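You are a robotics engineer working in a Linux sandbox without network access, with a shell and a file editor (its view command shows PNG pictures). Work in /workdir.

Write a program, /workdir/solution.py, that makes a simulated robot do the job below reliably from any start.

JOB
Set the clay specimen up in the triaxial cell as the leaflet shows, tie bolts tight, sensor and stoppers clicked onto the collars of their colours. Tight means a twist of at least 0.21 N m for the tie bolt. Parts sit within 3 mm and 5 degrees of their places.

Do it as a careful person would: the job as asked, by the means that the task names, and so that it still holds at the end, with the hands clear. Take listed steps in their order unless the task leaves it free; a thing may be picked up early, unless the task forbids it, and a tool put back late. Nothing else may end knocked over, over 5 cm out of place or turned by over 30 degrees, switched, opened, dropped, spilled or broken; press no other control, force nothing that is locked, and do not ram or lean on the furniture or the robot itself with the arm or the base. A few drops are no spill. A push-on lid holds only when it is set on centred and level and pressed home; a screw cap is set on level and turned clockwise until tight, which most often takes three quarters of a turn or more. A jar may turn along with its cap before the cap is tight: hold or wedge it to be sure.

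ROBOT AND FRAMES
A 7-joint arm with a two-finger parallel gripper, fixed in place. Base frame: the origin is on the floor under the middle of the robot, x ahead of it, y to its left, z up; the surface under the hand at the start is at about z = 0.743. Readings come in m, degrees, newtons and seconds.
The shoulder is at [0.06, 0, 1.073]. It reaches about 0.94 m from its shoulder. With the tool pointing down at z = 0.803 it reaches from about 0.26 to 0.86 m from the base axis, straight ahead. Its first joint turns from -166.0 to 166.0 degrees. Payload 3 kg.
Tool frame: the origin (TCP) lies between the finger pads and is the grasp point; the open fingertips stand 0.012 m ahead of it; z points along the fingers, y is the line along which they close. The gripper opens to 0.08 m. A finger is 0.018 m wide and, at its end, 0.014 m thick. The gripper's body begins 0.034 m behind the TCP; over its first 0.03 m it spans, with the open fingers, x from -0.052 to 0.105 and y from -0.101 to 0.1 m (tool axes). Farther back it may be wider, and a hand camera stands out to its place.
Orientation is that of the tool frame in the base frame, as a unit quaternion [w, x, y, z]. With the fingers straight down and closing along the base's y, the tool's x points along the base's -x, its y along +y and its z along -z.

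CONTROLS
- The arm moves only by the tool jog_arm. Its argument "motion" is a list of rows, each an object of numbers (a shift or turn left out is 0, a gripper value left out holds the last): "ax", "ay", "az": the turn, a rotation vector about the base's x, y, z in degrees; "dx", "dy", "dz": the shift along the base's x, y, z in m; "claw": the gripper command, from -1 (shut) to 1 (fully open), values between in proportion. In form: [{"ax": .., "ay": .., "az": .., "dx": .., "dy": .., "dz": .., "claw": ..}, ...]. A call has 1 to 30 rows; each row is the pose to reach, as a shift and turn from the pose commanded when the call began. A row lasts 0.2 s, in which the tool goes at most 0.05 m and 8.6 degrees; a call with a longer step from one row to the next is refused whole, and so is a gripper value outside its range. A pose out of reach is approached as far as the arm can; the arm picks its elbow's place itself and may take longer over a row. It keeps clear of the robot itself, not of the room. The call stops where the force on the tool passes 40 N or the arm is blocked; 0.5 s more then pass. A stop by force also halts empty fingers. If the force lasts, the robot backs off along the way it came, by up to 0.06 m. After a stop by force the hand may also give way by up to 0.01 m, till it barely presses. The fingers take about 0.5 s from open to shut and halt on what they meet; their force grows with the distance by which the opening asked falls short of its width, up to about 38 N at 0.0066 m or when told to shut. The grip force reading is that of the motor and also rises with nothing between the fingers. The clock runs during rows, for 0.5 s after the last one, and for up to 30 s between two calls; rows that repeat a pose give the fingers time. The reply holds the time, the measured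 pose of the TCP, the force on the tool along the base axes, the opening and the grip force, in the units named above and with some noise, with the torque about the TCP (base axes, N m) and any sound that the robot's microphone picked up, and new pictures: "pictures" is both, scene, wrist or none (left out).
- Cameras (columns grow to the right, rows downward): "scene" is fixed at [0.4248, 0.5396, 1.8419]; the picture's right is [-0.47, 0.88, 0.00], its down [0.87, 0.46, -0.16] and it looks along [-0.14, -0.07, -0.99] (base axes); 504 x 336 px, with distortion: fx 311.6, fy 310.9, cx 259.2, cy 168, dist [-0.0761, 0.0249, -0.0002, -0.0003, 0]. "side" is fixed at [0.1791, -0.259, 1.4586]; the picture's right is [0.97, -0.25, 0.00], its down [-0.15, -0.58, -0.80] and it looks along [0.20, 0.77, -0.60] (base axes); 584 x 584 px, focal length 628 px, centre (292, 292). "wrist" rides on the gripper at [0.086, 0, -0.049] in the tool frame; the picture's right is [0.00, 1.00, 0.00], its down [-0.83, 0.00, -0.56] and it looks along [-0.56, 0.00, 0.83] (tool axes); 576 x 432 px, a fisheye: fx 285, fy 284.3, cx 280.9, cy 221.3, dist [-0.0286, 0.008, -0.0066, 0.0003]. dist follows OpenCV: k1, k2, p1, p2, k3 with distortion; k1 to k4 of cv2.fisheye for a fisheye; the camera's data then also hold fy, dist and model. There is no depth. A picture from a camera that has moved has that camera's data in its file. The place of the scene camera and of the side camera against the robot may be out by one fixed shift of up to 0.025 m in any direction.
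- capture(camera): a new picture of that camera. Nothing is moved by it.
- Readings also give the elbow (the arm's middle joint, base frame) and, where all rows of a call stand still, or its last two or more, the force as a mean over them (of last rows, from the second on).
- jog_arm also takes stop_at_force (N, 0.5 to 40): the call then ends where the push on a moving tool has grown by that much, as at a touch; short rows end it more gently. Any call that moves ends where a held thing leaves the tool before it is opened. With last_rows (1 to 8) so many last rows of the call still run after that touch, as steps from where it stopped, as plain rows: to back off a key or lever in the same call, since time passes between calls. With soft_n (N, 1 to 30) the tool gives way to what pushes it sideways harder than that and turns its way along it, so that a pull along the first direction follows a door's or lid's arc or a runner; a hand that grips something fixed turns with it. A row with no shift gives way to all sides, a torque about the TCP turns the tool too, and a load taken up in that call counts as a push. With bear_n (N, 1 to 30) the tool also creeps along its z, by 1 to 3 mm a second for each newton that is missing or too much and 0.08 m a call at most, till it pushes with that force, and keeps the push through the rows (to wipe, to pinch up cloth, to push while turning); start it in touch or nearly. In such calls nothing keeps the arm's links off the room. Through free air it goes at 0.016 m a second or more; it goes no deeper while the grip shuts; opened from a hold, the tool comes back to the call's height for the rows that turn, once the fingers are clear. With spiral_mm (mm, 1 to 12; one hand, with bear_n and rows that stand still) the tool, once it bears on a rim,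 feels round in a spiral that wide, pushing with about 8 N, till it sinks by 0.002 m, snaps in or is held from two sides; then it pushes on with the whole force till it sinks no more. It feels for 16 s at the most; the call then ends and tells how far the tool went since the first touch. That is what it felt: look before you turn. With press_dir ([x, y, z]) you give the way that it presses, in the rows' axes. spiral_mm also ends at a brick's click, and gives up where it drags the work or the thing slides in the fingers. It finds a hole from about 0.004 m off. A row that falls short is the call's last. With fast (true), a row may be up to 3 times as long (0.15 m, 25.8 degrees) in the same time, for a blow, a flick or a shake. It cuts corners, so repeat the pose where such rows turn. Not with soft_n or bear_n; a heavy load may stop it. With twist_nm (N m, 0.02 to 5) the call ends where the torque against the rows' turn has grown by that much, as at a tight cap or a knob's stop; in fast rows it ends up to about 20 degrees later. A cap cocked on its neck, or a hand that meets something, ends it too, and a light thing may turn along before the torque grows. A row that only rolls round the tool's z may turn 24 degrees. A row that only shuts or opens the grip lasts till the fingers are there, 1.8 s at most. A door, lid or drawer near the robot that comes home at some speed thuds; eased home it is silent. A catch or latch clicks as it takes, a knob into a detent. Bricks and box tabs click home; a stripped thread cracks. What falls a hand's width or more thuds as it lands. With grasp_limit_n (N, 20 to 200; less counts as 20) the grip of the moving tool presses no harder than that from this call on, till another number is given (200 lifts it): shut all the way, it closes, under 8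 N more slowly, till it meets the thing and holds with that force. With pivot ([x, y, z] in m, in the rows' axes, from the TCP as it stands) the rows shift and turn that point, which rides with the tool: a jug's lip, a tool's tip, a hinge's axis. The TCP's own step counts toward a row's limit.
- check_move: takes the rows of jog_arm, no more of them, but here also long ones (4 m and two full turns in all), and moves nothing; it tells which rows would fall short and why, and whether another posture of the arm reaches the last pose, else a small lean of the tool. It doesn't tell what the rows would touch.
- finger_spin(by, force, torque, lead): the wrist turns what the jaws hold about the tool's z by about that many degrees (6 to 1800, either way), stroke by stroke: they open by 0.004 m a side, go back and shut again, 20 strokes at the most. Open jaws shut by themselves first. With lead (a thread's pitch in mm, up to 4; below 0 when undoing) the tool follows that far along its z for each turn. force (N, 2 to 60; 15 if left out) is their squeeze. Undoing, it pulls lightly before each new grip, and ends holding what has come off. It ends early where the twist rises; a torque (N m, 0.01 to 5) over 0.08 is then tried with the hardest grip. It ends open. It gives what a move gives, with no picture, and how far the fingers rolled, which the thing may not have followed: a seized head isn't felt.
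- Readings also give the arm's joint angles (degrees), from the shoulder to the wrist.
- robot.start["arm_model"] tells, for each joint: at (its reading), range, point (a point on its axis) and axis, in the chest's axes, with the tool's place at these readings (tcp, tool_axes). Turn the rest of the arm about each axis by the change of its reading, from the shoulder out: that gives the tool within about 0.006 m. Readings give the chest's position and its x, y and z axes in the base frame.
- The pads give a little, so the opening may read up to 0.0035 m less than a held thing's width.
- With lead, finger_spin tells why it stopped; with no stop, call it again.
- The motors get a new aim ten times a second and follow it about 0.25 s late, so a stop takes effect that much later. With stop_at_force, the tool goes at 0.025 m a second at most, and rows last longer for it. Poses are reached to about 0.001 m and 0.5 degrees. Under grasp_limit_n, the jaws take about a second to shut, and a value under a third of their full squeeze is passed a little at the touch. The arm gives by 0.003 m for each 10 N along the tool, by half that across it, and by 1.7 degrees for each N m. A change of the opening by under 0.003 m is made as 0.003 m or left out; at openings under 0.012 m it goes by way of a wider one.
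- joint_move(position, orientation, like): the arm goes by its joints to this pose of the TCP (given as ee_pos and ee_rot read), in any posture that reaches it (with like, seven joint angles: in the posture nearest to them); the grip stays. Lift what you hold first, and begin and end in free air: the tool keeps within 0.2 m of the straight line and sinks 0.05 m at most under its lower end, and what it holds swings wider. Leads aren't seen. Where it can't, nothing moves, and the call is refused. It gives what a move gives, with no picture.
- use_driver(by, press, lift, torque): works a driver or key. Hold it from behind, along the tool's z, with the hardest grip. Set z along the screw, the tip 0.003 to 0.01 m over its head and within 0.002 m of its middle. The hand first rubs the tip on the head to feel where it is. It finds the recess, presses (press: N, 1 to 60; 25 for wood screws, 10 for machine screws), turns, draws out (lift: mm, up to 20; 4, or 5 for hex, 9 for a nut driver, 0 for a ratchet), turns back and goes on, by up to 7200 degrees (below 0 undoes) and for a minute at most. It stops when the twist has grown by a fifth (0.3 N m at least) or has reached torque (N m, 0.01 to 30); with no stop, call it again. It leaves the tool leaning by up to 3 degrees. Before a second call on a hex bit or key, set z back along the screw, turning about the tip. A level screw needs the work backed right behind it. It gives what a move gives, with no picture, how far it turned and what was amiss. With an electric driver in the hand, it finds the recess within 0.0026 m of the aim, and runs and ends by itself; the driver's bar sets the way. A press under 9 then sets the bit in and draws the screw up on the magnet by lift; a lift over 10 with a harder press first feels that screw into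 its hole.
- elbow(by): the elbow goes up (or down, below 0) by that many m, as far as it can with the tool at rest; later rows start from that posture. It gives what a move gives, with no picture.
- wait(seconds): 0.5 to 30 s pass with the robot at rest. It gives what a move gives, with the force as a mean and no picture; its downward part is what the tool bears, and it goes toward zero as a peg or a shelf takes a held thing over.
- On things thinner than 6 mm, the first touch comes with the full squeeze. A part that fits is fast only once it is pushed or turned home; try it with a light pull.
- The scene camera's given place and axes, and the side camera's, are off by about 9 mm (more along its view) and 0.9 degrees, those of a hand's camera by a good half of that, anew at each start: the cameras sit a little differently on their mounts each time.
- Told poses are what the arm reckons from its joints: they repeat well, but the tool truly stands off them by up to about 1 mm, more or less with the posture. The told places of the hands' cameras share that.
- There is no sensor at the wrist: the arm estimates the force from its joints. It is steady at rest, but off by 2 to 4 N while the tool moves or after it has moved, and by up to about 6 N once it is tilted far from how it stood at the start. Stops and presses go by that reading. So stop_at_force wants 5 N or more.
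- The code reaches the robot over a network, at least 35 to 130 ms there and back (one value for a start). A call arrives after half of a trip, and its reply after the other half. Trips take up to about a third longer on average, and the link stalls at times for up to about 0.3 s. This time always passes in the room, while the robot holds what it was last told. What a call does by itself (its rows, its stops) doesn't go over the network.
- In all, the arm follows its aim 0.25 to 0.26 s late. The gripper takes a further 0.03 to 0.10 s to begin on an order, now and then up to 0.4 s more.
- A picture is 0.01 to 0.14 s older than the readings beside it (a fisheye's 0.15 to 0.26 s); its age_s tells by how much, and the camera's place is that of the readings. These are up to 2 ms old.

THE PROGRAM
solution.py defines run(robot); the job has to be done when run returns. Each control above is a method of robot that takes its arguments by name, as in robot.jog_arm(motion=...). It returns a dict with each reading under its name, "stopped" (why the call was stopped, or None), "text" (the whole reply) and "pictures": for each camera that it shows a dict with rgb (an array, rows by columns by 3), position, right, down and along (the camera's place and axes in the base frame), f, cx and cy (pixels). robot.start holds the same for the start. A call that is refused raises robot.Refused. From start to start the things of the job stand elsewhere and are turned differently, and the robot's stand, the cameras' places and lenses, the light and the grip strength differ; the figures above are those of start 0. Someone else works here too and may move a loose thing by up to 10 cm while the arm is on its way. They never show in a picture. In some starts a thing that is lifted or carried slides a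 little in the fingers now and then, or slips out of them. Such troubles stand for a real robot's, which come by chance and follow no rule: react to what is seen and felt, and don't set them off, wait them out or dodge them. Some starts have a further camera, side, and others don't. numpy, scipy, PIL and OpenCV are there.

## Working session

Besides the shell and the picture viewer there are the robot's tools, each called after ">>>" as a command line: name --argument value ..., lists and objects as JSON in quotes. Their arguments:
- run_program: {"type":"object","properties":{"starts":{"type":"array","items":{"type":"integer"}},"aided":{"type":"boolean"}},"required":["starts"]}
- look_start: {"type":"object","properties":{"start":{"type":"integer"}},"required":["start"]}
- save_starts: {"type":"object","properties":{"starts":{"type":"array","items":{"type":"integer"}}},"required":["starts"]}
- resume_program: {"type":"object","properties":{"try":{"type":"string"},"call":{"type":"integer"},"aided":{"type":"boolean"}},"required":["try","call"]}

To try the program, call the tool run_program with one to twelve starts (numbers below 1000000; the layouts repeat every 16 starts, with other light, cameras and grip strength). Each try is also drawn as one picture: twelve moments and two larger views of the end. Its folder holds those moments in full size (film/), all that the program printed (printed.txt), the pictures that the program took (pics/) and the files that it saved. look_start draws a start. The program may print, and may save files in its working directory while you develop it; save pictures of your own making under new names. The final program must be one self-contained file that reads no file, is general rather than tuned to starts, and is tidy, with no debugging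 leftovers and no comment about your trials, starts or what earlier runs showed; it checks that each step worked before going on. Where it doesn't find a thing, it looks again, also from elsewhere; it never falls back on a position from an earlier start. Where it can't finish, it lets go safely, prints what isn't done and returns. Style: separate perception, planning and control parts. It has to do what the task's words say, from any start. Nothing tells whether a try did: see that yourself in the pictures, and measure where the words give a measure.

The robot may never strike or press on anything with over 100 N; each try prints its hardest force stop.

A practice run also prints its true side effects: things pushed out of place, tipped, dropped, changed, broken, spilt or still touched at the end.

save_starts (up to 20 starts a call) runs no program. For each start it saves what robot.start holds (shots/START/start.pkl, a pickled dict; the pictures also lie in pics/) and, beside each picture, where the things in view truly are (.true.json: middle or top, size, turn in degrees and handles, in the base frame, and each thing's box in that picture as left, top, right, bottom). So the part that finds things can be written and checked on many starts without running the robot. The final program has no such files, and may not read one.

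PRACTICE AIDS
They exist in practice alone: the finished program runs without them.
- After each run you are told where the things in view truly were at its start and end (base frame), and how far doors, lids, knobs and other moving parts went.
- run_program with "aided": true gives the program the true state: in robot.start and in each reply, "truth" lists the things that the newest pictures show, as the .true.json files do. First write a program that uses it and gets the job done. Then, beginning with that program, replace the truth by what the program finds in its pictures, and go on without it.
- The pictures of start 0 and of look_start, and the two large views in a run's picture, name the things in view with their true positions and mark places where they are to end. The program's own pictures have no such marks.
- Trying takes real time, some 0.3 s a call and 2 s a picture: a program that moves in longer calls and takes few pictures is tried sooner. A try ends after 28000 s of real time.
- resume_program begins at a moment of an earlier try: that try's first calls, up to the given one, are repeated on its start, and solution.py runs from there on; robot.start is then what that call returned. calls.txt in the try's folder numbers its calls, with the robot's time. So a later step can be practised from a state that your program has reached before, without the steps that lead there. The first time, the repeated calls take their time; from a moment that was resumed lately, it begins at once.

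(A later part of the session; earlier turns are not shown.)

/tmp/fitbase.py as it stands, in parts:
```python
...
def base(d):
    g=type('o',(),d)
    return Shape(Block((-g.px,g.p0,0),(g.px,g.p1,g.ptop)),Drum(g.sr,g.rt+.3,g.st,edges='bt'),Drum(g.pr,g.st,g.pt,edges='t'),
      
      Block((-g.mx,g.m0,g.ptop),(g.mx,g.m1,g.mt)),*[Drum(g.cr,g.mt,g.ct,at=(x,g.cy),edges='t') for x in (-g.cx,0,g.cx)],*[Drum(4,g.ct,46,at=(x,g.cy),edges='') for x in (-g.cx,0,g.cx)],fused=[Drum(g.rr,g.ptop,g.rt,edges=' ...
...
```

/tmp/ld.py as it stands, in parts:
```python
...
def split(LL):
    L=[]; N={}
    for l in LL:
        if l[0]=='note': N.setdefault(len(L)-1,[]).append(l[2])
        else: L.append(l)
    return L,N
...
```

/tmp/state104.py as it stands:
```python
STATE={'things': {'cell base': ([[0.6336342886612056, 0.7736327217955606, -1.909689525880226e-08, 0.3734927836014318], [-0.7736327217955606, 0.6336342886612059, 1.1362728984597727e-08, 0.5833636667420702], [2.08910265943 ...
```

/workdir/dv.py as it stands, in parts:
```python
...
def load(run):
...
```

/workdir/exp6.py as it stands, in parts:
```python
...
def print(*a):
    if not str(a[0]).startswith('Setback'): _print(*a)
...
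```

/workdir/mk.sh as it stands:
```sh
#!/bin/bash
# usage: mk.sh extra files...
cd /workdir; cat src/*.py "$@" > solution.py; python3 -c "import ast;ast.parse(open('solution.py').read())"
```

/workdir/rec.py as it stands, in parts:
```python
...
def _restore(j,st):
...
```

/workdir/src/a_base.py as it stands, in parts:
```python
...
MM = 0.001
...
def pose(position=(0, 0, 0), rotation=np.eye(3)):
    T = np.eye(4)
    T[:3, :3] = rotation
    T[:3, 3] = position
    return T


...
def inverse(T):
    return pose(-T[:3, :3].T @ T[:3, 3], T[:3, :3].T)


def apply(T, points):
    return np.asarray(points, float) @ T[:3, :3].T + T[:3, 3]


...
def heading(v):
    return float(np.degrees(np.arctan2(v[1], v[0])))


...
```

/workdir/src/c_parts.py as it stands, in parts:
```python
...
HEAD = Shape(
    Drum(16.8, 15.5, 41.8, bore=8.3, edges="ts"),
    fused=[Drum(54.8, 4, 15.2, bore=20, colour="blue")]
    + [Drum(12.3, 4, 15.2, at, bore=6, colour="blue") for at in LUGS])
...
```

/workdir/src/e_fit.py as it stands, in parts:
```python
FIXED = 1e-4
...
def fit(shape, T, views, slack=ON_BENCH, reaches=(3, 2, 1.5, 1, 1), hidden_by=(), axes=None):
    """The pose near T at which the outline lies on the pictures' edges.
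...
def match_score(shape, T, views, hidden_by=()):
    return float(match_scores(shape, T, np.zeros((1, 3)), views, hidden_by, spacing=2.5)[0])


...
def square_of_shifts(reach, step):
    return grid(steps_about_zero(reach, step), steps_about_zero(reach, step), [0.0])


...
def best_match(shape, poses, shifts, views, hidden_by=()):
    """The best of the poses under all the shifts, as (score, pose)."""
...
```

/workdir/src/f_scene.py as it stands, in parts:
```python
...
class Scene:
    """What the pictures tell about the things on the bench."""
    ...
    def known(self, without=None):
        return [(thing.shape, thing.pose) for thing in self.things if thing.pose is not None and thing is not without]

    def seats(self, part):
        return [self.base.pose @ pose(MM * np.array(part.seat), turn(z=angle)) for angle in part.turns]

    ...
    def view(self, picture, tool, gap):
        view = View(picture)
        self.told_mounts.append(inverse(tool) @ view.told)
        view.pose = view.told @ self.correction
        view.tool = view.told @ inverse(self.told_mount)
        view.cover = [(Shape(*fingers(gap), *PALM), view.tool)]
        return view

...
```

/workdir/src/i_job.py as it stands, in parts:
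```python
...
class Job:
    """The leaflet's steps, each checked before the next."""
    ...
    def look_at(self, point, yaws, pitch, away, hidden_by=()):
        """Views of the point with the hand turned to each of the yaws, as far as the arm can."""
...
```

```bash
cd /workdir && cat src/d_view.py src/e_fit.py; cat exp9.py rec.py
```

```text
# ======================================================================================
# Perception
# ======================================================================================

FAINT_EDGE = 0.04  # a relative change of colour per pixel that the grain can make too
OPPONENTS = np.array([[0.58, 0.58, 0.58], [1.2, -1.2, 0], [0.7, 0.7, -1.4]], np.float32).T  # hue counts more


def sample(image, pixels):
    """Bilinear samples of an image at any array of pixels; zero outside of it."""
    flat = np.asarray(pixels, np.float32).reshape(-1, 2)
    width = 1024
    padded = np.vstack([flat, np.zeros((width - len(flat) % width, 2), np.float32)])
    values = cv2.remap(image, padded.reshape(-1, width, 2), None, cv2.INTER_LINEAR)
    return values.reshape((-1,) + image.shape[2:])[:len(flat)].reshape(pixels.shape[:-1] + image.shape[2:])


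def ramp(value, low, high):
    return np.clip((value - low) / (high - low), 0, 1)


def edge_directions(rgb):
    """For each pixel the doubled angle of its edge as a vector, near zero where no edge is."""
    image = np.log(cv2.GaussianBlur(rgb, (0, 0), 0.6) + 20) @ OPPONENTS
    gx, gy = (cv2.Sobel(image, cv2.CV_32F, *order, scale=1 / 8) for order in ((1, 0), (0, 1)))
    xx, yy, xy = (cv2.GaussianBlur(g.sum(2), (0, 0), 1.0) for g in (gx * gx, gy * gy, gx * gy))
    return np.dstack([xx - yy, 2 * xy]) / (xx + yy + 2 * np.median(xx + yy))[..., None]


def doubled(normals):
    """Directions in a picture with their angles doubled, so that opposite ones are alike."""
    x, y = normals[..., 0], normals[..., 1]
    return np.stack([x * x - y * y, 2 * x * y], -1)


def colour_maps(rgb, valid):
    """For each colour of the parts, how much each pixel looks like it (0 to 1)."""
    usual = np.median(rgb[valid > 0], axis=0)
    r, g, b = np.moveaxis(np.log(rgb + 4) - 0.5 * np.log(usual / usual.mean()), 2, 0)
    light = rgb.mean(2) / usual.mean()
    maps = {
        "blue": ramp(b - r, 0.25, 0.6) * ramp(b - g, 0.05, 0.2),
        "red": ramp(r - g, 0.45, 0.65) * ramp(g - b, 0.6, 0.4),
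        "clay": ramp(r - g, 0.1, 0.22) * ramp(r - g, 0.65, 0.52) * ramp(g - b, -0.06, 0.04) * ramp(light, 1.05, 0.85),
        "brass": np.maximum(ramp(g - b, 0.25, 0.42) * ramp(r - g, -0.05, 0.1), ramp(light, 1.4, 1.7)),
        "black": ramp(light, 0.85, 0.65) * ramp(np.abs(r - b + 0.04), 0.35, 0.2),
        "glint": ramp(cv2.dilate(cv2.morphologyEx(light, cv2.MORPH_TOPHAT, np.ones((7, 7))), None), 0.25, 0.5),
    }
    return {name: (value * valid).astype(np.float32) for name, value in maps.items()}


def is_hidden(points, eye, things):
    """Which points have one of the things, given as (shape, pose), between them and the eye."""
    hidden = np.zeros(len(points), bool)
    rays = unit(points - eye)
    for shape, T in things:
        near = np.linalg.norm(np.cross(rays, apply(T, shape.middle) - eye), axis=1) < shape.radius + MM
        if near.any() and not shape.clear:
            back = inverse(T)
            hidden[near] |= shape.hides(apply(back, points[near]), apply(back, eye), MM)
    return hidden


class View:
    """A picture with its camera. `cover` lists what hides a share of it, as (shape, pose)."""

    def __init__(self, picture):
        axes = np.array([picture["right"], picture["down"], picture["along"]], float).T
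        self.told = pose(picture["position"], Rotation.from_matrix(axes).as_matrix())
        self.pose = self.told
        self.focal = np.array([picture["f"], picture.get("fy", picture["f"])])
        self.centre = np.array([picture["cx"], picture["cy"]])
        self.lens = np.array(picture.get("dist", np.zeros(5)), float)
        self.fisheye = picture.get("model") == "fisheye"
        self.tool, self.cover = None, []
        rgb = np.asarray(picture["rgb"], np.float32)
        self.rgb = cv2.GaussianBlur(rgb, (0, 0), 0.7)
        self.valid = self.lit_area(rgb)
        self.edges = edge_directions(self.rgb) * self.valid[..., None]
        self.colours = colour_maps(self.rgb, self.valid)
        self.hues = np.log(cv2.GaussianBlur(self.rgb, (0, 0), 1.5) + 4) @ OPPONENTS[:, 1:]

    def lit_area(self, rgb):
        """1 where the lens draws the room, 0 in the black corners and at the border."""
        labels, _ = ndimage.label(cv2.blur(rgb.max(2), (5, 5)) < 12)
        corners = labels[[0, 0, -1, -1], [0, -1, 0, -1]]
        lit = ~np.isin(labels, corners[corners > 0])
        return ndimage.binary_erosion(lit, iterations=8).astype(np.float32)

    @property
    def eye(self):
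        return self.pose[:3, 3]

    def carried_to(self, tool, hidden_by):
        """The view as if the tool had stood elsewhere, with all that hides things moved along."""
        view, move = copy.copy(self), tool @ inverse(self.tool)
        view.tool, view.pose = tool, move @ self.pose
        view.cover = [(shape, move @ T) for shape, T in self.cover + hidden_by]
        return view

    def pixels(self, local):
        """Pixels of points given in the camera's axes."""
        x, y, z, k = local[..., 0], local[..., 1], local[..., 2], self.lens
        r = np.hypot(x, y) + 1e-9
        if self.fisheye:
            angle = np.minimum(np.arctan2(r, z), 1.5)
            t = angle * angle
            scale = angle * (1 + t * (k[0] + t * (k[1] + t * (k[2] + t * k[3])))) / r
        else:
            z = np.maximum(z, 0.4 * r)
            t = (r / z) ** 2
            scale = (1 + t * (k[0] + t * (k[1] + t * k[4]))) / z
        return local[..., :2] * scale[..., None] * self.focal + self.centre

    def project(self, points):
        return self.pixels(apply(inverse(self.pose), points))

    def shows(self, points, hidden_by=()):
        """Which points lie in the picture with nothing in front of them."""
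        inside = sample(self.valid, self.project(points)) > 0.99
        return inside & ~is_hidden(points, self.eye, list(self.cover) + list(hidden_by))

    def pixel_size(self, point):
        return float(np.linalg.norm(point - self.eye) / self.focal[0])

    def normals(self, points, tangents):
        """The pixels of edge points, and the directions across the edge there."""
        pixels = self.project(points)
        along = unit(self.project(points + 1e-4 * tangents) - pixels)
        return pixels, np.stack([along[..., 1], -along[..., 0]], -1)

    def nearest_edges(self, pixels, normals, reach):
        """How far along each normal the likeliest edge lies, and its weight from 0 to 1."""
        steps = np.arange(-np.ceil(2 * reach) - 1.5, np.ceil(2 * reach) + 1.6, 0.5)
        along = np.stack([-normals[:, 1], normals[:, 0]], -1)
        across = pixels[:, None] + steps[:, None] * normals[:, None]
        profile = np.mean([sample(self.rgb, across + t * along[:, None]) for t in (-1.5, 0, 1.5)], axis=0)
        slope = np.linalg.norm((profile[:, 2:] - profile[:, :-2]) @ OPPONENTS, axis=2)
        slope /= profile.mean((1, 2))[:, None] + 20
        before, here, after = slope[:, :-2], slope[:, 1:-1], slope[:, 2:]
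        merit = ((here >= before) & (here > after)) * np.sqrt(here) * here ** 2 / (here ** 2 + FAINT_EDGE ** 2)
        merit *= np.exp(-0.5 * (steps[2:-2] / reach) ** 2)
        best = np.arange(len(pixels)), merit.argmax(1)
        curve = np.minimum(before[best] - 2 * here[best] + after[best], -1e-9)
        offsets = steps[2:-2][best[1]] + np.clip(0.25 * (before[best] - after[best]) / curve, -0.5, 0.5)
        return offsets, (merit[best] > 0) * here[best] ** 2 / (here[best] ** 2 + FAINT_EDGE ** 2)


class EdgeMatch:
    """A shape's outline in one view, tied to the edges found near it."""

    def __init__(self, view, shape, T, reach, hidden_by=()):
        spacing = 2.5 * view.pixel_size(T[:3, 3])
        points, tangents = shape.outline(apply(inverse(T), view.eye), spacing)
        seen = view.shows(apply(T, points), hidden_by) | (shape is OPEN_PADS)
        self.view, self.points = view, points[seen]
        pixels, self.normals = view.normals(apply(T, self.points), tangents[seen] @ T[:3, :3].T)
        self.offsets, self.weights = view.nearest_edges(pixels, self.normals, reach)
        self.found = pixels + self.offsets[:, None] * self.normals

    def errors(self, T):
        return ((self.view.project(apply(T, self.points)) - self.found) * self.normals).sum(1)


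def robust_solve(errors, values, weights, slack, scale):
    """Gauss-Newton steps on pixel errors, outliers set aside; slack bounds each value loosely."""
    base = errors(values)
    J = np.array([errors(values + 0.02 * e) - base for e in np.eye(len(values))]).T / 0.02
    prior = np.diag(1 / np.square(slack))
    step = np.zeros(len(values))
    for _ in range(4):
        w = weights / (1 + ((base + J @ step) / scale) ** 2) ** 2
        step = -np.linalg.solve(J.T @ (J * w[:, None]) + prior, J.T @ (w * base) + prior @ values)
    return values + step


def nudged(T, values, about=None):
    """T shifted by values[:3] (mm) and turned by values[3:] about a point (its origin)."""
    about = T[:3, 3] if about is None else about
    R = turn(*values[3:6])
    return pose(about + values[:3] * MM - R @ about, R) @ T


FIXED = 1e-4
ON_BENCH = (20, 20, FIXED, FIXED, FIXED, 10)  # slack of a fit: shifts in mm, then turns
LEANING = (5, 5, FIXED, 2, 2, FIXED)
ANY_WAY = (5, 5, 5, 3, 3, 10)
TUMBLED = (10, 10, 10, 15, 15, 15)
NO_MATCH = (0.0, None)  # as (score, pose)


def fit(shape, T, views, slack=ON_BENCH, reaches=(3, 2, 1.5, 1, 1), hidden_by=(), axes=None):
    """The pose near T at which the outline lies on the pictures' edges.

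    The slack is given along the axes of the pose `axes`, and the shape turns about its origin.
    """
    axes = pose(T[:3, 3]) if axes is None else axes
    local = inverse(axes) @ T
    values = np.zeros(6)
    for reach in reaches:
        matches = [EdgeMatch(view, shape, axes @ nudged(local, values), reach, hidden_by) for view in views]

        def errors(trial):
            moved = axes @ nudged(local, trial)
            return np.concatenate([match.errors(moved) for match in matches])

        weights = np.concatenate([match.weights for match in matches])
        values = robust_solve(errors, values, weights, slack, reach)
    return axes @ nudged(local, values)


def colour_scores(shape, T, shifts, view):
    """How well the shape's colours show, for each shift of it."""
    scores = [sample(view.colours[solid.colour], view.project(apply(T, solid.core()) + shifts[:, None])).mean(1)
              for solid in shape.solids if solid.colour]
    return np.mean(scores, axis=0) if scores else np.ones(len(shifts))


def edge_support(shape, T, shifts, view, hidden_by, spacing):
    """How long a stretch of the outline has edges under it, for each shift, and how long a stretch is in view."""
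    points, tangents = shape.outline(apply(inverse(T), view.eye), spacing)
    points, tangents = apply(T, points), tangents @ T[:3, :3].T
    seen = view.shows(points, hidden_by)
    if seen.sum() <= 0.25 * len(seen) and seen.sum() * spacing < 80 * view.pixel_size(T[:3, 3]):
        return np.zeros(len(shifts)), 0.0
    points, tangents = points[seen], tangents[seen]
    weights = 1 - (unit(points - view.eye) * tangents).sum(1) ** 2  # foreshortened edges count less
    found = sample(view.edges, view.project(points + shifts[:, None]))
    return np.tensordot(found, weights[:, None] * doubled(view.normals(points, tangents)[1])), weights.sum()


def match_scores(shape, T, shifts, views, hidden_by=(), spacing=4.0):
    """How well the pictures bear out the shape at T (0 to 1), for each shift of it."""
    edge, colour, total = np.zeros(len(shifts)), np.zeros(len(shifts)), 1e-9
    for view in views:
        found, shown = edge_support(shape, T, shifts, view, hidden_by, spacing * view.pixel_size(T[:3, 3]))
        if shown:
            edge, colour, total = edge + found, colour + shown * colour_scores(shape, T, shifts, view), total + shown
    return edge / total * (0.3 + 0.7 * ramp(colour / total, 0.05, 0.5))


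def match_score(shape, T, views, hidden_by=()):
    return float(match_scores(shape, T, np.zeros((1, 3)), views, hidden_by, spacing=2.5)[0])


def steps_about_zero(reach, step):
    return np.arange(-round(reach / step), round(reach / step) + 1) * step


def square_of_shifts(reach, step):
    return grid(steps_about_zero(reach, step), steps_about_zero(reach, step), [0.0])


def best_of(results):
    return max(results, key=lambda result: result[0], default=NO_MATCH)


def best_match(shape, poses, shifts, views, hidden_by=()):
    """The best of the poses under all the shifts, as (score, pose)."""
    results = []
    for T in poses:
        scores = match_scores(shape, T, shifts, views, hidden_by)
        results.append((float(scores.max()), shifted(T, shifts[scores.argmax()])))
    return best_of(results)


def find_base(view, bench):
    """The cell base in one picture: a blue ring round a steel middle, as (score, pose)."""
    places = grid(np.arange(-1.0, 1.0, 0.006), np.arange(-1.0, 1.0, 0.006), [bench + 30 * MM])
    places = places[(np.linalg.norm(places[:, :2], axis=1) < 1.0) & view.shows(places)]
    spokes = np.array([direction(angle) for angle in range(0, 360, 30)])
    ring, middle = (sample(view.colours["blue"], view.project(places[:, None] + radius * spokes)).mean(1)
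                    for radius in (50 * MM, 30 * MM))
    merit, results = ring - middle, []
    for _ in range(3):
        centre = places[merit.argmax()]
        merit[np.linalg.norm(places - centre, axis=1) < 0.05] = -1
        poses = [pose(centre - 30 * MM * UP, turn(z=yaw)) for yaw in range(0, 360, 3)]
        _, T = best_match(BASE, poses, square_of_shifts(0.009, 0.003), [view])
        T = fit(BASE, T, [view], slack=(20, 20, 5, FIXED, FIXED, 10))
        results.append((match_score(BASE, T, [view]), T))
    return best_of(results)


def calibrate(views, base, correction, mount, afresh):
    """How the hand's camera truly sits, and the base's pose, from views of the base and the open fingers."""
    values = np.r_[np.zeros(6), correction[:3, 3] / MM, turn_vector(correction[:3, :3])]
    slack = (30, 30, 30, FIXED, FIXED, 10, 8, 8, 15, 1, 1, 1)

    def adopt(trial):
        change = pose(trial[6:9] * MM, turn(*trial[9:]))
        for view in views:
            view.pose = view.told @ change
        return change, nudged(base, trial)

    def solve(on_base, on_pads, scale):
        def errors(trial):
            moved = adopt(trial)[1]
            return np.concatenate([match.errors(moved) for match in on_base]
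                                  + [match.errors(match.view.told @ inverse(mount)) for match in on_pads])

        weights = np.concatenate([match.weights for match in on_base] + [0.3 * match.weights for match in on_pads])
        return robust_solve(errors, values, weights, slack, scale)

    if afresh:  # the camera may be too far out for the views to agree, so each is first matched by itself
        scores, poses = zip(*(find_moved(BASE, base, [view], 0.03, 4) for view in views))
        ties = [EdgeMatch(view, BASE, T, 2) for view, score, T in zip(views, scores, poses)
                if score > max(scores) - 0.25]
        for scale in (30, 10, 3):
            values = solve(ties, [], scale)
    for reach in (10, 8, 6) * afresh + (4, 3, 2, 1.5, 1, 1):
        T = adopt(values)[1]
        values = solve([EdgeMatch(view, BASE, T, min(reach, 3)) for view in views],
                       [EdgeMatch(view, OPEN_PADS, view.told @ inverse(mount), reach) for view in views], reach)
    return adopt(values)


def best_views(views, point, count):
    """The views that show the point from nearest by."""
    showing = [view for view in views if view.shows(point[None])[0]]
    return sorted(showing, key=lambda view: view.pixel_size(point))[:count]


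def share_shown(shape, T, view, hidden_by):
    points, _ = shape.outline(apply(inverse(T), view.eye), 3 * MM)
    return view.shows(apply(T, points), hidden_by).sum() / max(len(points), 1)


def tint(shape, T, views):
    """How evenly a clear shape changes the hue of what lies behind it, all along its silhouette (0 to 1)."""
    agreement, count = 0.0, 10
    for view in views:
        eye = apply(inverse(T), view.eye)
        points, tangents = shape.outline(eye, 6 * MM)
        aside = unit(np.cross(points - eye, tangents)) * (2 * MM + 2 * view.pixel_size(T[:3, 3]))
        left, right = points + aside, points - aside
        behind_left, behind_right = (shape.hides(eye + 9 * (side - eye), eye, 0) for side in (left, right))
        left, right = apply(T, left), apply(T, right)
        changes = sample(view.hues, view.project(left)) - sample(view.hues, view.project(right))
        changes[behind_right] *= -1
        changes = changes[(behind_left != behind_right) & view.shows(left) & view.shows(right)]
        agreement += np.linalg.norm((changes / np.hypot(np.linalg.norm(changes, axis=1), 0.02)[:, None]).sum(0))
        count += len(changes)
    return agreement / count


def weighed_score(shape, T, views, hidden_by):
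    """The match score, lowered where the views show little of the shape. A clear one is also judged by its tint."""
    evidence = sum(share_shown(shape, T, view, hidden_by) for view in views)
    score = match_score(shape, T, views, hidden_by) * min(evidence / 2, 1.0)
    return score * (0.6 + tint(shape, T, views)) if shape.clear else score


def candidates(shape, rests, places, views, hidden_by=(), count=4, slack=ON_BENCH):
    """The likeliest poses of a shape that rests at one of the places, as (score, pose), best first.

    A rest is a pose over a place, with the shape's coloured body above that place.
    """
    coloured = [solid for solid in shape.solids if solid.colour]
    if coloured:
        cores = [apply(rest, coloured[0].core()) for rest in rests]
        probes = np.unique(np.round([core.mean(0) + 0.7 * (core[0] - core.mean(0)) for core in cores], 2), axis=0)
        shown = [sample(view.colours[coloured[0].colour], view.project(places[:, None] + probes[:8])).mean(1)
                 for view in views]
        places = places[np.sort(shown, axis=0)[-min(2, len(views))] > 0.4]
    tiles = np.unique(np.floor(places[:, :2] / 0.06), axis=0, return_inverse=True)[1].ravel()
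    rough = []
    for tile in np.unique(tiles):
        here = places[tiles == tile]
        centre = here.mean(0)
        near = best_views(views, centre + 0.03 * UP, 4)
        rough.append(best_match(shape, [shifted(rest, centre) for rest in rests], here - centre, near, hidden_by))
    results, tried = [], []
    for _, T in sorted(rough, key=lambda result: -result[0]):
        place = T[:3, 3] - next(rest for rest in rests if np.allclose(rest[:3, :3], T[:3, :3]))[:3, 3]
        if len(results) < count and all(np.linalg.norm(place - other) > 0.02 for other in tried):
            tried.append(place)
            near = best_views(views, place + 0.03 * UP, 6) or views
            _, T = best_match(shape, [shifted(rest, place) for rest in rests], square_of_shifts(0.006, 0.0015),
                              near, hidden_by)
            T = fit(shape, T, near, slack, hidden_by=hidden_by, axes=pose(place))
            results.append((weighed_score(shape, T, near, hidden_by), T))
    return sorted(results, key=lambda result: -result[0])


def all_ways(step, most_tilt):
    """Rotations that point the z axis every way."""
    return [turn(z=yaw) @ turn(y=lean) for lean in np.linspace(0, most_tilt, int(most_tilt / step) + 1)
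            for yaw in np.arange(0, 360, step / (np.sin(np.radians(lean)) + 1e-6))]


def along_edges(start, length, views):
    """The rotation whose z axis runs along the most edges on its way to a point."""
    ways = np.array(all_ways(2, 180))
    points = start - np.linspace(0.2, 1, 24)[:, None] * length * ways[:, None, :, 2]
    support = 0.0
    for view in views:
        pixels, normals = view.normals(points, ways[:, None, :, 2])
        support += np.sqrt(ramp((sample(cv2.blur(view.edges, (7, 7)), pixels) * doubled(normals)).sum(2).mean(1), 0, 1))
    return ways[support.argmax()]


def find_tumbled(shape, body, middles, views, hidden_by):
    """The likeliest poses, at any tilt, of a shape whose body has its middle at one of those, as (score, pose)."""
    from_middle, side, results = pose(-body.middle * UP), steps_about_zero(6 * MM, 1.5 * MM), []
    ways = [pose(rotation=R) @ from_middle for R in all_ways(np.clip(np.degrees(5 * MM / body.radius), 9, 18), 90)]
    for _, T in candidates(body, ways, middles, views, count=6, slack=TUMBLED):
        middle = apply(T, body.middle * UP)
        turns = [T[:3, :3] @ turn(x=flip) @ turn(z=yaw)
                 for flip in (0, 180) for yaw in range(0, 120, 5 if shape is HEAD else 120)]
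        poses = [pose(middle, R) @ from_middle for R in turns + [along_edges(middle, body.middle[2], views)]]
        _, T = best_match(shape, poses, grid(side, side, side), views, hidden_by)
        T = fit(shape, T, views, TUMBLED, (4, 3, 2, 1.5, 1, 1), hidden_by, pose(middle))
        results.append((weighed_score(shape, T, views, hidden_by), T))
    return results


def find_moved(shape, before, views, reach=0.12, angle=40):
    """A large thing that has been shifted and turned by up to so much, as (score, pose)."""
    poses = [before @ pose(rotation=turn(z=yaw)) for yaw in steps_about_zero(angle, 2)]
    _, T = best_match(shape, poses, square_of_shifts(reach, 0.003), best_views(views, before[:3, 3], 2) or views)
    T = fit(shape, T, views, reaches=(5, 3, 2, 1.5, 1))
    return match_score(shape, T, views), T


def find_leaflet(views, base):
    """The leaflet on its stand behind the base, as (score, pose). Its panels' borders look much like its sides."""
    poses = [base @ pose((0, 0.15, 0), turn(z=yaw)) for yaw in np.arange(-12, 13, 1.5)]
    _, T = best_match(LEAFLET, poses, square_of_shifts(0.25, 0.005), best_views(views, poses[0][:3, 3], 3))
    T = fit(LEAFLET, T, views, reaches=(5, 3, 2, 1.5, 1))
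    fits = [fit(LEAFLET, T @ pose((panels * PANEL, 0, 0)), views, reaches=(5, 3, 2, 1.5, 1)) for panels in range(-3, 4)]
    return best_of((match_score(LEAFLET, T, views), T) for T in fits)


def find_holder(places, views, hidden_by):
    """The parts holder, from the bolts that stand in it, as (score, pose)."""
    results = []
    for _, bolt in candidates(BOLT, [pose(10 * MM * UP)], places, views, hidden_by, slack=LEANING):
        foot = bolt[:3, 3]
        poses = [pose(foot, turn(z=yaw)) @ pose(-MM * np.array(place))
                 for yaw in range(0, 360, 2) for place in HOLDER_BOLTS]
        near = best_views(views, foot, 3) or views
        _, T = best_match(HOLDER, poses, square_of_shifts(0.002, 0.002), near, hidden_by)
        T = fit(HOLDER, T, views, hidden_by=hidden_by)
        results.append((match_score(HOLDER, T, near, hidden_by), T))
    return best_of(results)


def _run(robot):
    j=Job(robot); S=j.scene; B=S.base.pose
    for yaw in (90,30,0,-30,-90):
        v=j.look_at(apply(B,(0,0,.1)),[heading(B[:3,1])+yaw],-40,0.2)
        print(yaw,[(apply(inverse(B),x.eye)/MM).round() for x in v])


# ---- development recorder ----
import pickle as _pk, time as _tm, traceback as _tb
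class _Rec:
    def __init__(s,robot):
        s._r=robot; s.Refused=robot.Refused; s.start=robot.start; s._f=open('log.pkl','wb'); s._n=0; s._w('start',{},robot.start)
    def _w(s,name,kw,r):
        if isinstance(r,dict):
            r=dict(r)
            if r.get('pictures'):
                r['pictures']={c:dict(p,rgb=cv2.imencode('.png',p['rgb'],[cv2.IMWRITE_PNG_COMPRESSION,1])[1]) for c,p in r['pictures'].items()}
        _pk.dump((name,kw,r),s._f); s._f.flush()
    def __getattr__(s,name):
        f=getattr(s._r,name)
        def call(**kw):
            try: r=f(**kw)
            except s.Refused as e:
                s._w(name,kw,str(e)); raise
            s._w(name,kw,r); return r
        return call
_R=[None]
def note(kind,name,T,*rest):
    _R[0]._w('note',{},(kind,name,T,tuple(str(x) if isinstance(x,Grasp) else x for x in rest),_tm.process_time()))
_run=run
def run(robot):
    t=_tm.time(); c=_tm.process_time()
    _R[0]=_Rec(robot)
    try: _run(_R[0])
    except Exception as e:
        open('crash.txt','w').write(_tb.format_exc()); print('CRASH',repr(e)[:150],_tb.extract_tb(e.__traceback__)[-1].name)
    finally: print('real',round(_tm.time()-t),'cpu',round(_tm.process_time()-c))
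def _dump(j):
    S=j.scene; l=lambda T:None if T is None else np.asarray(T).tolist()
    return dict(things={t.name:(l(t.pose),getattr(t.carrier,'name',None),l(getattr(t,'seat',None)),l(t.last_seen),getattr(t,'seated',False)) for t in S.things},mount=l(S.told_mount),C=l(S.correction),held=S.held and S.held.name,grip=l(S.grip),
      spots=l(S.spots),torques=list(j.torques.values()),bench=float(S.bench))
def _restore(j,st):
    S=j.scene; N={t.name:t for t in S.things}; a=lambda T:None if T is None else np.array(T)
    for n,(T,c,seat,*more) in st['things'].items():
        N[n].pose=a(T); N[n].carrier=N.get(c)
        if more: N[n].last_seen=a(more[0])
        if isinstance(N[n],Part):
            if more: N[n].seated=more[1]
            if N[n].seat is None: N[n].seat=seat
    S.told_mounts=[a(st['mount'])]*50; S.correction=a(st['C']); S.held=N.get(st['held']); S.grip=a(st['grip'])
    S.spots=[np.r_[x[:2],0.74] for x in st.get('spots',[])]+([S.holder.pose[:3,3]] if S.holder.pose is not None else []); S.bench=st.get('bench') or S.base.pose[2,3]
    j.torques=dict(zip(j.torques,st.get('torques',[0,0,0])))
    return N
if 'STATE' in globals():
    _init=Job.__init__
    def _i(s,robot):
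        if not robot.start.get('pictures'): robot.start['pictures']=robot.capture(camera='wrist')['pictures']
        _init(s,robot); _restore(s,STATE)
    Job.__init__=_i
```

```bash
cd /workdir && cat > exp9.py <<'E'


def _run(robot):
    j=Job(robot); S=j.scene; B=S.base.pose
    for pitch,away in ((35,0.2),):
      for yaw in (90,30,0,-30,-90):
        v=j.look_at(apply(B,(0,0,.11)),[heading(B[:3,1])+yaw],pitch,away)
        print(pitch,yaw,[(apply(inverse(B),x.eye)/MM).round() for x in v])
E
./mk.sh /tmp/state104.py rec.py exp9.py; grep -n "def viewpoint" -A32 src/g_plan.py
```

```text
278:    def viewpoint(self, point, yaw, pitch, away, room, hidden_by=()):
279-        """A stance in free air from which the camera sees the point, as near the wish as can be."""
280-        changes = itertools.product(range(-180, 180, 15), (0, 10, 20, 30, -10), (0, 0.04, 0.08, 0.15), (0, 12, 24))
281-        scales = np.array([30, 10, 0.05, 12])
282-        changes = sorted(changes, key=lambda change: (np.abs(change) / scales).sum() + self.whim())
283-        for more_yaw, more_pitch, farther, aside in changes[:900]:
284-            R = hand_rotation(yaw + more_yaw, pitch + more_pitch)
285-            sight = R @ self.scene.mount[:3, :3] @ turn(x=aside)[:, 2]
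286-            eye = point - (away + farther) * sight
287-            tool = pose(eye - R @ self.scene.mount[:3, 3], R)
288-            if room.clearances(tool, None).min() < FREE or is_hidden(point[None], eye, hidden_by)[0]:
289-                continue
290-            for joints in self.arm.postures(tool)[:1]:
291-                if self.arm.strain(joints) < 2.5 and room.body_clearance(tool, joints) >= FREE:
292-                    return Stance(tool, joints)
293-        return None
294-
295-    # ---- grasps
296-
297-    def cramp(self, tool, room, rise):
298-        """A cost for how tight the hand's place is, there and on its way up; infinite if it hits."""
299-        tools = [raised(tool, height) for height in np.linspace(0, rise, int(rise / 0.04) + 2)]
300-        tips = min(room.finger_clearance(T) for T in tools)
301-        body = min(room.body_clearance(T) for T in tools) if tips > 0.5 * MM else 0
302-        return np.inf if body < 1.5 * MM else 20 * MM / body + 1.5 * MM / tips
303-
304-    def stance(self, tool, empty, loaded, rise):
305-        """A stance at the tool pose that the hand can reach and leave both empty and loaded."""
306-        for joints in self.arm.postures(tool)[:4]:
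307-            above = self.arm.follow(raised(tool, rise), joints)
308-            if (above is not None and empty.gap(*self.arm.links(joints)) > 8 * MM
309-                    and self.way_out(Stance(tool, joints), empty)
310-                    and self.way_out(Stance(raised(tool, rise), above), loaded)):
```

>>> resume_program --try "036_start104" --call 382 --aided true

```text
start 104: the program ran to its end; ended at 794 s after 25 calls; force stops 0; side effects: none; picture: runs/044_start104/film.png
truly, at the start (base frame, m): porous disc middle [0.58, 0.483, 0.762], turned 43.0 degrees; clay specimen middle [0.156, 0.564, 0.775], turned -145.0 degrees; porous disc middle [0.631, 0.428, 0.762], turned 43.0 degrees; top platen middle [0.109, 0.62, 0.745], turned 157.0 degrees; cell wall middle [0.233, 0.684, 0.802], turned -78.0 degrees; cell head middle [0.106, 0.83, 0.758], turned 17.0 degrees; loading piston middle [0.26, 0.467, 0.781], turned 43.0 degrees; steel ball middle [0.678, 0.376, 0.769], turned 43.0 degrees; tie bolt middle [0.645, 0.509, 0.835], turned 43.0 degrees; tie bolt middle [0.686, 0.464, 0.835], turned 43.0 degrees; tie bolt middle [0.726, 0.42, 0.835], turned 42.0 degrees; blue stopper middle [0.478, 0.238, 0.748], turned -6.0 degrees; pressure sensor middle [0.392, 0.294, 0.748], turned -169.0 degrees; red stopper middle [0.377, 0.418, 0.748], turned 95.0 degrees
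truly, at the end (base frame, m): porous disc middle [0.374, 0.583, 0.785], turned -99.0 degrees; clay specimen middle [0.374, 0.583, 0.826], turned -123.0 degrees; porous disc middle [0.375, 0.581, 0.867], turned -113.0 degrees; top platen middle [0.377, 0.581, 0.878], turned 135.0 degrees; cell wall middle [0.373, 0.585, 0.833], turned -127.0 degrees; cell head middle [0.38, 0.59, 0.915], turned -50.0 degrees; loading piston middle [0.26, 0.467, 0.781], turned 43.0 degrees; steel ball middle [0.678, 0.376, 0.769], turned 42.0 degrees; tie bolt middle [0.421, 0.624, 0.851], turned -60.0 degrees; tie bolt middle [0.315, 0.606, 0.851], turned 53.0 degrees; tie bolt middle [0.383, 0.523, 0.851], turned 93.0 degrees; blue stopper middle [0.478, 0.238, 0.748], turned -6.0 degrees; pressure sensor middle [0.392, 0.294, 0.748], turned -169.0 degrees; red stopper middle [0.377, 0.418, 0.748], turned 95.0 degrees; cell base middle [0.356, 0.57, 0.76], turned -51.0 degrees; leaflet middle [0.447, 0.814, 0.869], turned -50.0 degrees
35 90 [array([223.,   1., 198.])]
35 30 [array([ 113., -193.,  198.])]
35 0 [array([   1., -186.,  183.])]
35 -30 [array([-111., -194.,  198.])]
35 -90 [array([-198.,  -54.,  235.])]
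real 21 cpu 3
```

```bash
cd /workdir && cat dv.py | head -80; ls runs/044_start104/pics; python3 - <<'E'
import glob,cv2,numpy as np
fs=sorted(glob.glob('/workdir/runs/044_start104/pics/*wrist.png'))[-5:]
ims=[cv2.imread(f) for f in fs]+[np.zeros((432,576,3),np.uint8)]
ims=[cv2.resize(i[60:360,130:430],(600,600),interpolation=cv2.INTER_CUBIC) for i in ims]
cv2.imwrite('/workdir/tmp/a.png',np.vstack([np.hstack(ims[:3]),np.hstack(ims[3:6])]))
E
```

```text
import pickle,cv2,numpy as np,glob,json
from geo import *
def sheet(ims,cols,name,scale=1):
    ims=[cv2.resize(np.ascontiguousarray(i),None,fx=scale,fy=scale,interpolation=cv2.INTER_CUBIC if scale>1 else cv2.INTER_AREA) for i in ims]
    h=max(i.shape[0] for i in ims); w=max(i.shape[1] for i in ims)
    rows=(len(ims)+cols-1)//cols; S=np.zeros((rows*h,cols*w,3),np.uint8)
    for k,i in enumerate(ims): S[k//cols*h:k//cols*h+i.shape[0],k%cols*w:k%cols*w+i.shape[1]]=i if i.ndim==3 else i[...,None]
    cv2.imwrite(f'/workdir/tmp/{name}.png',S[:,:,::-1])
def load(run):
    if isinstance(run,int): run=glob.glob(f'/workdir/runs/{run:03d}_*')[0]
    L=[]
    with open(run+'/log.pkl','rb') as f:
        while True:
            try: n,kw,r=pickle.load(f)
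            except EOFError: break
            if isinstance(r,dict) and r.get('pictures'):
                for p in r['pictures'].values(): p['rgb']=cv2.imdecode(p['rgb'],1)
            L.append((n,kw,r))
    return L
def draw(view,rgb,items,scale=3,pad=14,box=None,gain=1.0,hidden=()):
    im=cv2.resize(np.clip(rgb*gain,0,255).astype(np.uint8),None,fx=scale,fy=scale,interpolation=cv2.INTER_CUBIC); allp=[]
    for k,(shape,T) in enumerate(items):
        Ti=np.linalg.inv(T); P,_=shape.outline(Ti[:3,:3]@view.eye+Ti[:3,3],2.5*view.pixel_size(T[:3,3])); P=P@T[:3,:3].T+T[:3,3]
        allp.append(view.project(P)); uv=view.project(P[view.shows(P,hidden)])
        for u in (uv+0.5)*scale-0.5: cv2.circle(im,(int(round(u[0])),int(round(u[1]))),0 if scale<3 else 1,[(0,255,0),(255,0,255),(255,255,0),(0,255,255)][k%4],-1)
    if box=='all': return im[::-1,::-1]
    a=np.vstack(allp); lo=np.maximum(a.min(0)-pad,0)*scale; hi=np.maximum((a.max(0)+pad)*scale,lo+5)
    im=im[int(lo[1]):int(hi[1]),int(lo[0]):int(hi[0])][::-1,::-1]
    return im if im.size else np.zeros((5,5,3),np.uint8)
def truths(L):
    d={}
    for n,k,r in L:
        if isinstance(r,dict):
            t=r.get('truth') or []
            for x in (t['things'] if isinstance(t,dict) else t):
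                if not any(np.linalg.norm(np.array(y['centre'])-x['centre'])<0.01 for y in d.setdefault(x['name'],[])): d[x['name']].append(x)
    return d
def runs(*ns): return [d for n in ns for d in sorted(glob.glob(f'/workdir/runs/{n:03d}_*'),key=lambda s:int(s.split('start')[1]))]
432_wrist.json
432_wrist.png
438_wrist.json
438_wrist.png
443_wrist.json
443_wrist.png
450_wrist.json
450_wrist.png
453_wrist.json
453_wrist.png
457_wrist.json
457_wrist.png
```

View /workdir/tmp/a.png

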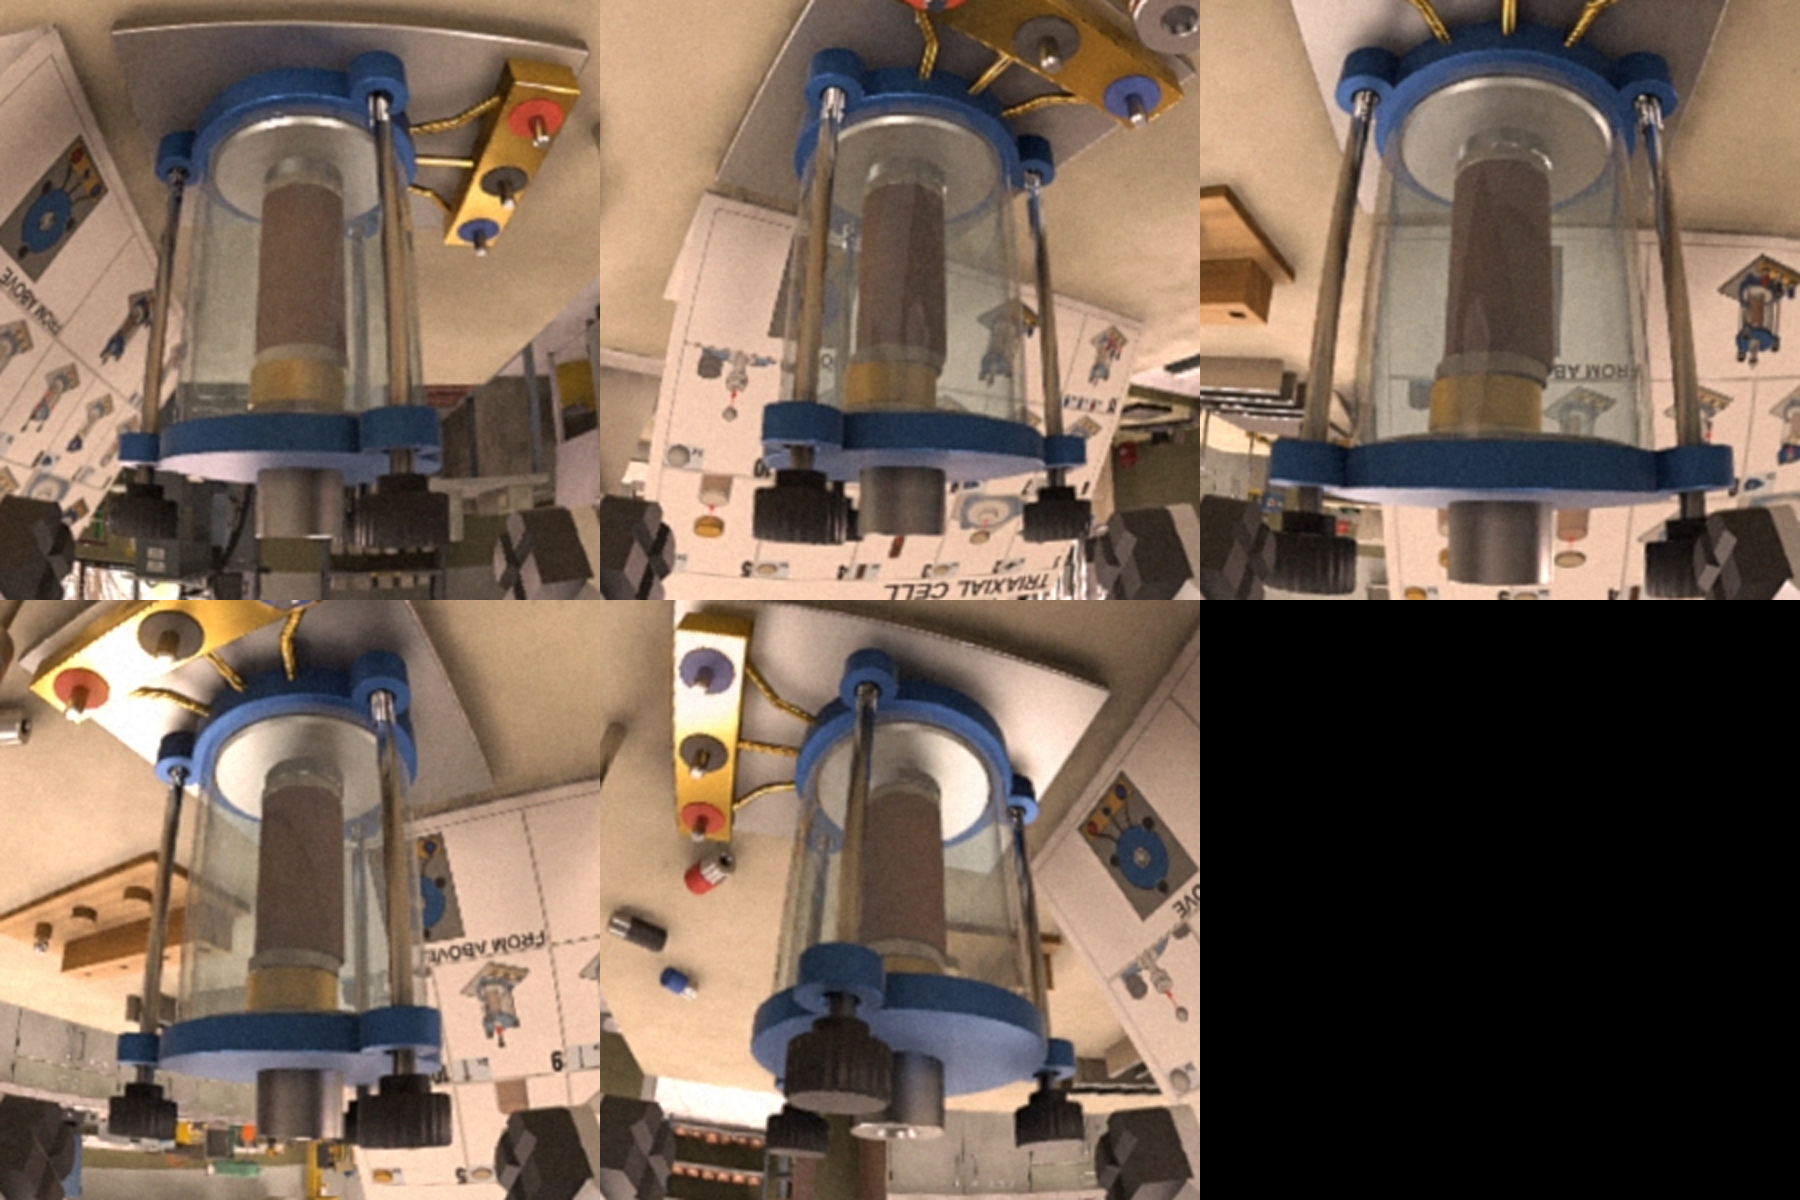

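```bash
cd /workdir && cat /tmp/u0.py; cat > /tmp/k1.py <<'E'
import sys; sys.path.insert(0,'/workdir')
import subprocess,types,glob,numpy as np
import dv
src=''.join(open(f).read() for f in sorted(glob.glob('/workdir/src/*.py')))
exec(src); exec(open('/tmp/state104.py').read())
def note(*a): pass
exec(open('/workdir/rec.py').read().split("def _restore")[1].join(["def _restore",""]).split("if 'STATE'")[0])
L=dv.load(44)
st=L[0][2]
class R: pass
j=types.SimpleNamespace(); 
def toolof(r):
    w,x,y,z=r['ee_rot']; return pose(r['ee_pos'],Rotation.from_quat([x,y,z,w]).as_matrix())
P=[r for n,k,r in L if isinstance(r,dict) and r.get('pictures') and 'wrist' in r['pictures'] and n=='jog_arm']
j.scene=S=Scene(toolof(P[0]),P[0]['pictures']['wrist']); j.torques=dict.fromkeys(S.kinds['bolts'],0)
_restore(j,STATE)
V=[S.view(r['pictures']['wrist'],toolof(r),r['finger_gap']) for r in P]
B=S.base.pose
t=P[-1]['truth']; t=t['things'] if isinstance(t,dict) else t
for x in t: print(x['name'],(apply(inverse(B),x['centre'])/MM).round(1))
for idx in ([1,2,3],[1,3],[0,1,3],[0,2],[0,1,2,3,4]):
    vs=[V[i] for i in idx]; print(idx)
    for th in [S.base]+S.kinds['stack']+S.kinds['wall']+S.kinds['head']:
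        oth=S.known(th)
        near=th.pose if th is S.base or th.shape is HEAD else S.seats(th)[0]
        _,T=best_match(th.shape,[near],square_of_shifts(8*MM,MM),vs,oth)
        T=fit(th.shape,T,vs,(20,20,1,FIXED,FIXED,10),(2,1.5,1,1),oth)
        print('   ',th.name,(apply(inverse(B),T[:3,3])/MM).round(1),round(match_score(th.shape,T,vs,oth),2),round(match_score(th.shape,near,vs,oth),2))
E
python3 /tmp/k1.py
```

```text
# views of an unaided try from its pics folder
exec(open('/tmp/ld.py').read())
import json,os
from PIL import Image
def picture(f):
    p=json.load(open(f)); p['rgb']=np.array(Image.open(f[:-4]+'png').convert('RGB')); return p
def unaided(run,n=None):
    fs=sorted(glob.glob(f'/workdir/runs/{run}/pics/*_wrist.json'),key=lambda f:int(os.path.basename(f).split('_')[0]))[1:n]
    st=pickle.load(open('/workdir/shots/0/start.pkl','rb')); j=Job(type('R',(),{'start':st})()); S=j.scene; M=S.told_mount
    def mk(f):
        p=picture(f); v=S.view(p,View(p).told@inverse(M),0.08); v.raw=p['rgb']; v.name=os.path.basename(f)[:3]; return v
    V=[mk(f) for f in fs[:8]]; S.calibrate(V); S.find_furnishings(V)
    return S,V,fs,mk
porous disc [ 0.6  0.2 47.3]
clay specimen [ 0.6  0.2 88.3]
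porous disc [  2.8  -0.3 129.3]
top platen [  4.1   1.2 140.3]
cell wall [-1.6  0.7 95.3]
cell head [ -1.    9.2 177.3]
loading piston [  18.1 -161.5   43.3]
steel ball [353.4 104.2  31.3]
tie bolt [ -1.3  62.5 113.3]
tie bolt [-54.6 -30.9 113.3]
tie bolt [ 52.7 -30.9 113.3]
blue stopper [ 333.4 -138.    10.3]
pressure sensor [ 235.6 -169.    10.3]
red stopper [ 130.2 -102.1   10.3]
cell base [ -0.7 -22.   22.3]
leaflet [-131.9  203.   131.3]
[1, 2, 3]
    cell base [-0.4 -0.1  1.6] 0.67 0.64
    lower porous disc [ 0.8 -6.3 42.8] 0.22 0.0
    clay specimen [-0.  -1.5 52.6] 0.35 0.41
    upper porous disc [  0.6  -9.5 124.5] 0.05 0.0
    top platen [  5.8   3.5 133.5] 0.23 0.07
    cell wall [ 3.4 -5.5 31.3] 0.55 0.44
    cell head [ -1.2  -1.5 157.3] 0.7 0.61
[1, 3]
    cell base [-1.4 -0.7  2.1] 0.68 0.64
    lower porous disc [ 2.  -7.4 43. ] 0.17 0.0
    clay specimen [-0.1 -1.4 52.8] 0.42 0.46
    upper porous disc [ -3.4  -9.9 125.8] 0.07 0.0
    top platen [ -0.    6.6 132. ] 0.27 0.11
    cell wall [  1.4 -12.6  31.6] 0.5 0.36
    cell head [ -1.4  -1.4 157.3] 0.67 0.56
[0, 1, 3]
    cell base [-1.2 -0.3  1.5] 0.66 0.64
    lower porous disc [ 1.8 -7.7 43.6] 0.13 0.0
    clay specimen [-0.1 -0.7 52.2] 0.59 0.61
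    upper porous disc [ -3.2  -9.6 125.6] 0.02 0.0
    top platen [  4.3   0.7 132.8] 0.34 0.2
    cell wall [-1.7 -0.4 30. ] 0.45 0.39
    cell head [ -1.3  -0.4 156.9] 0.69 0.61
[0, 2]
    cell base [0.4 0.3 1.2] 0.66 0.65
    lower porous disc [ 0.6 -7.7 44.3] 0.19 0.0
    clay specimen [ 1.3 -0.3 50.5] 0.62 0.59
    upper porous disc [  0.6  -9.4 124.5] 0.03 0.0
    top platen [  5.6   0.8 132.9] 0.3 0.16
    cell wall [ 6.9  2.  31.1] 0.54 0.52
    cell head [ 1.00e-01 -4.00e-01  1.57e+02] 0.76 0.7
[0, 1, 2, 3, 4]
    cell base [0.1 0.2 1. ] 0.68 0.67
    lower porous disc [ 0.8 -7.1 43.4] 0.18 0.0
    clay specimen [ 1.2 -0.1 50.4] 0.52 0.53
    upper porous disc [  0.4  -9.3 124.6] 0.02 0.0
    top platen [  5.6   1.4 133.8] 0.27 0.14
    cell wall [-0.5  0.2 30. ] 0.5 0.49
    cell head [-1.000e-01 -4.000e-01  1.571e+02] 0.7 0.62
```

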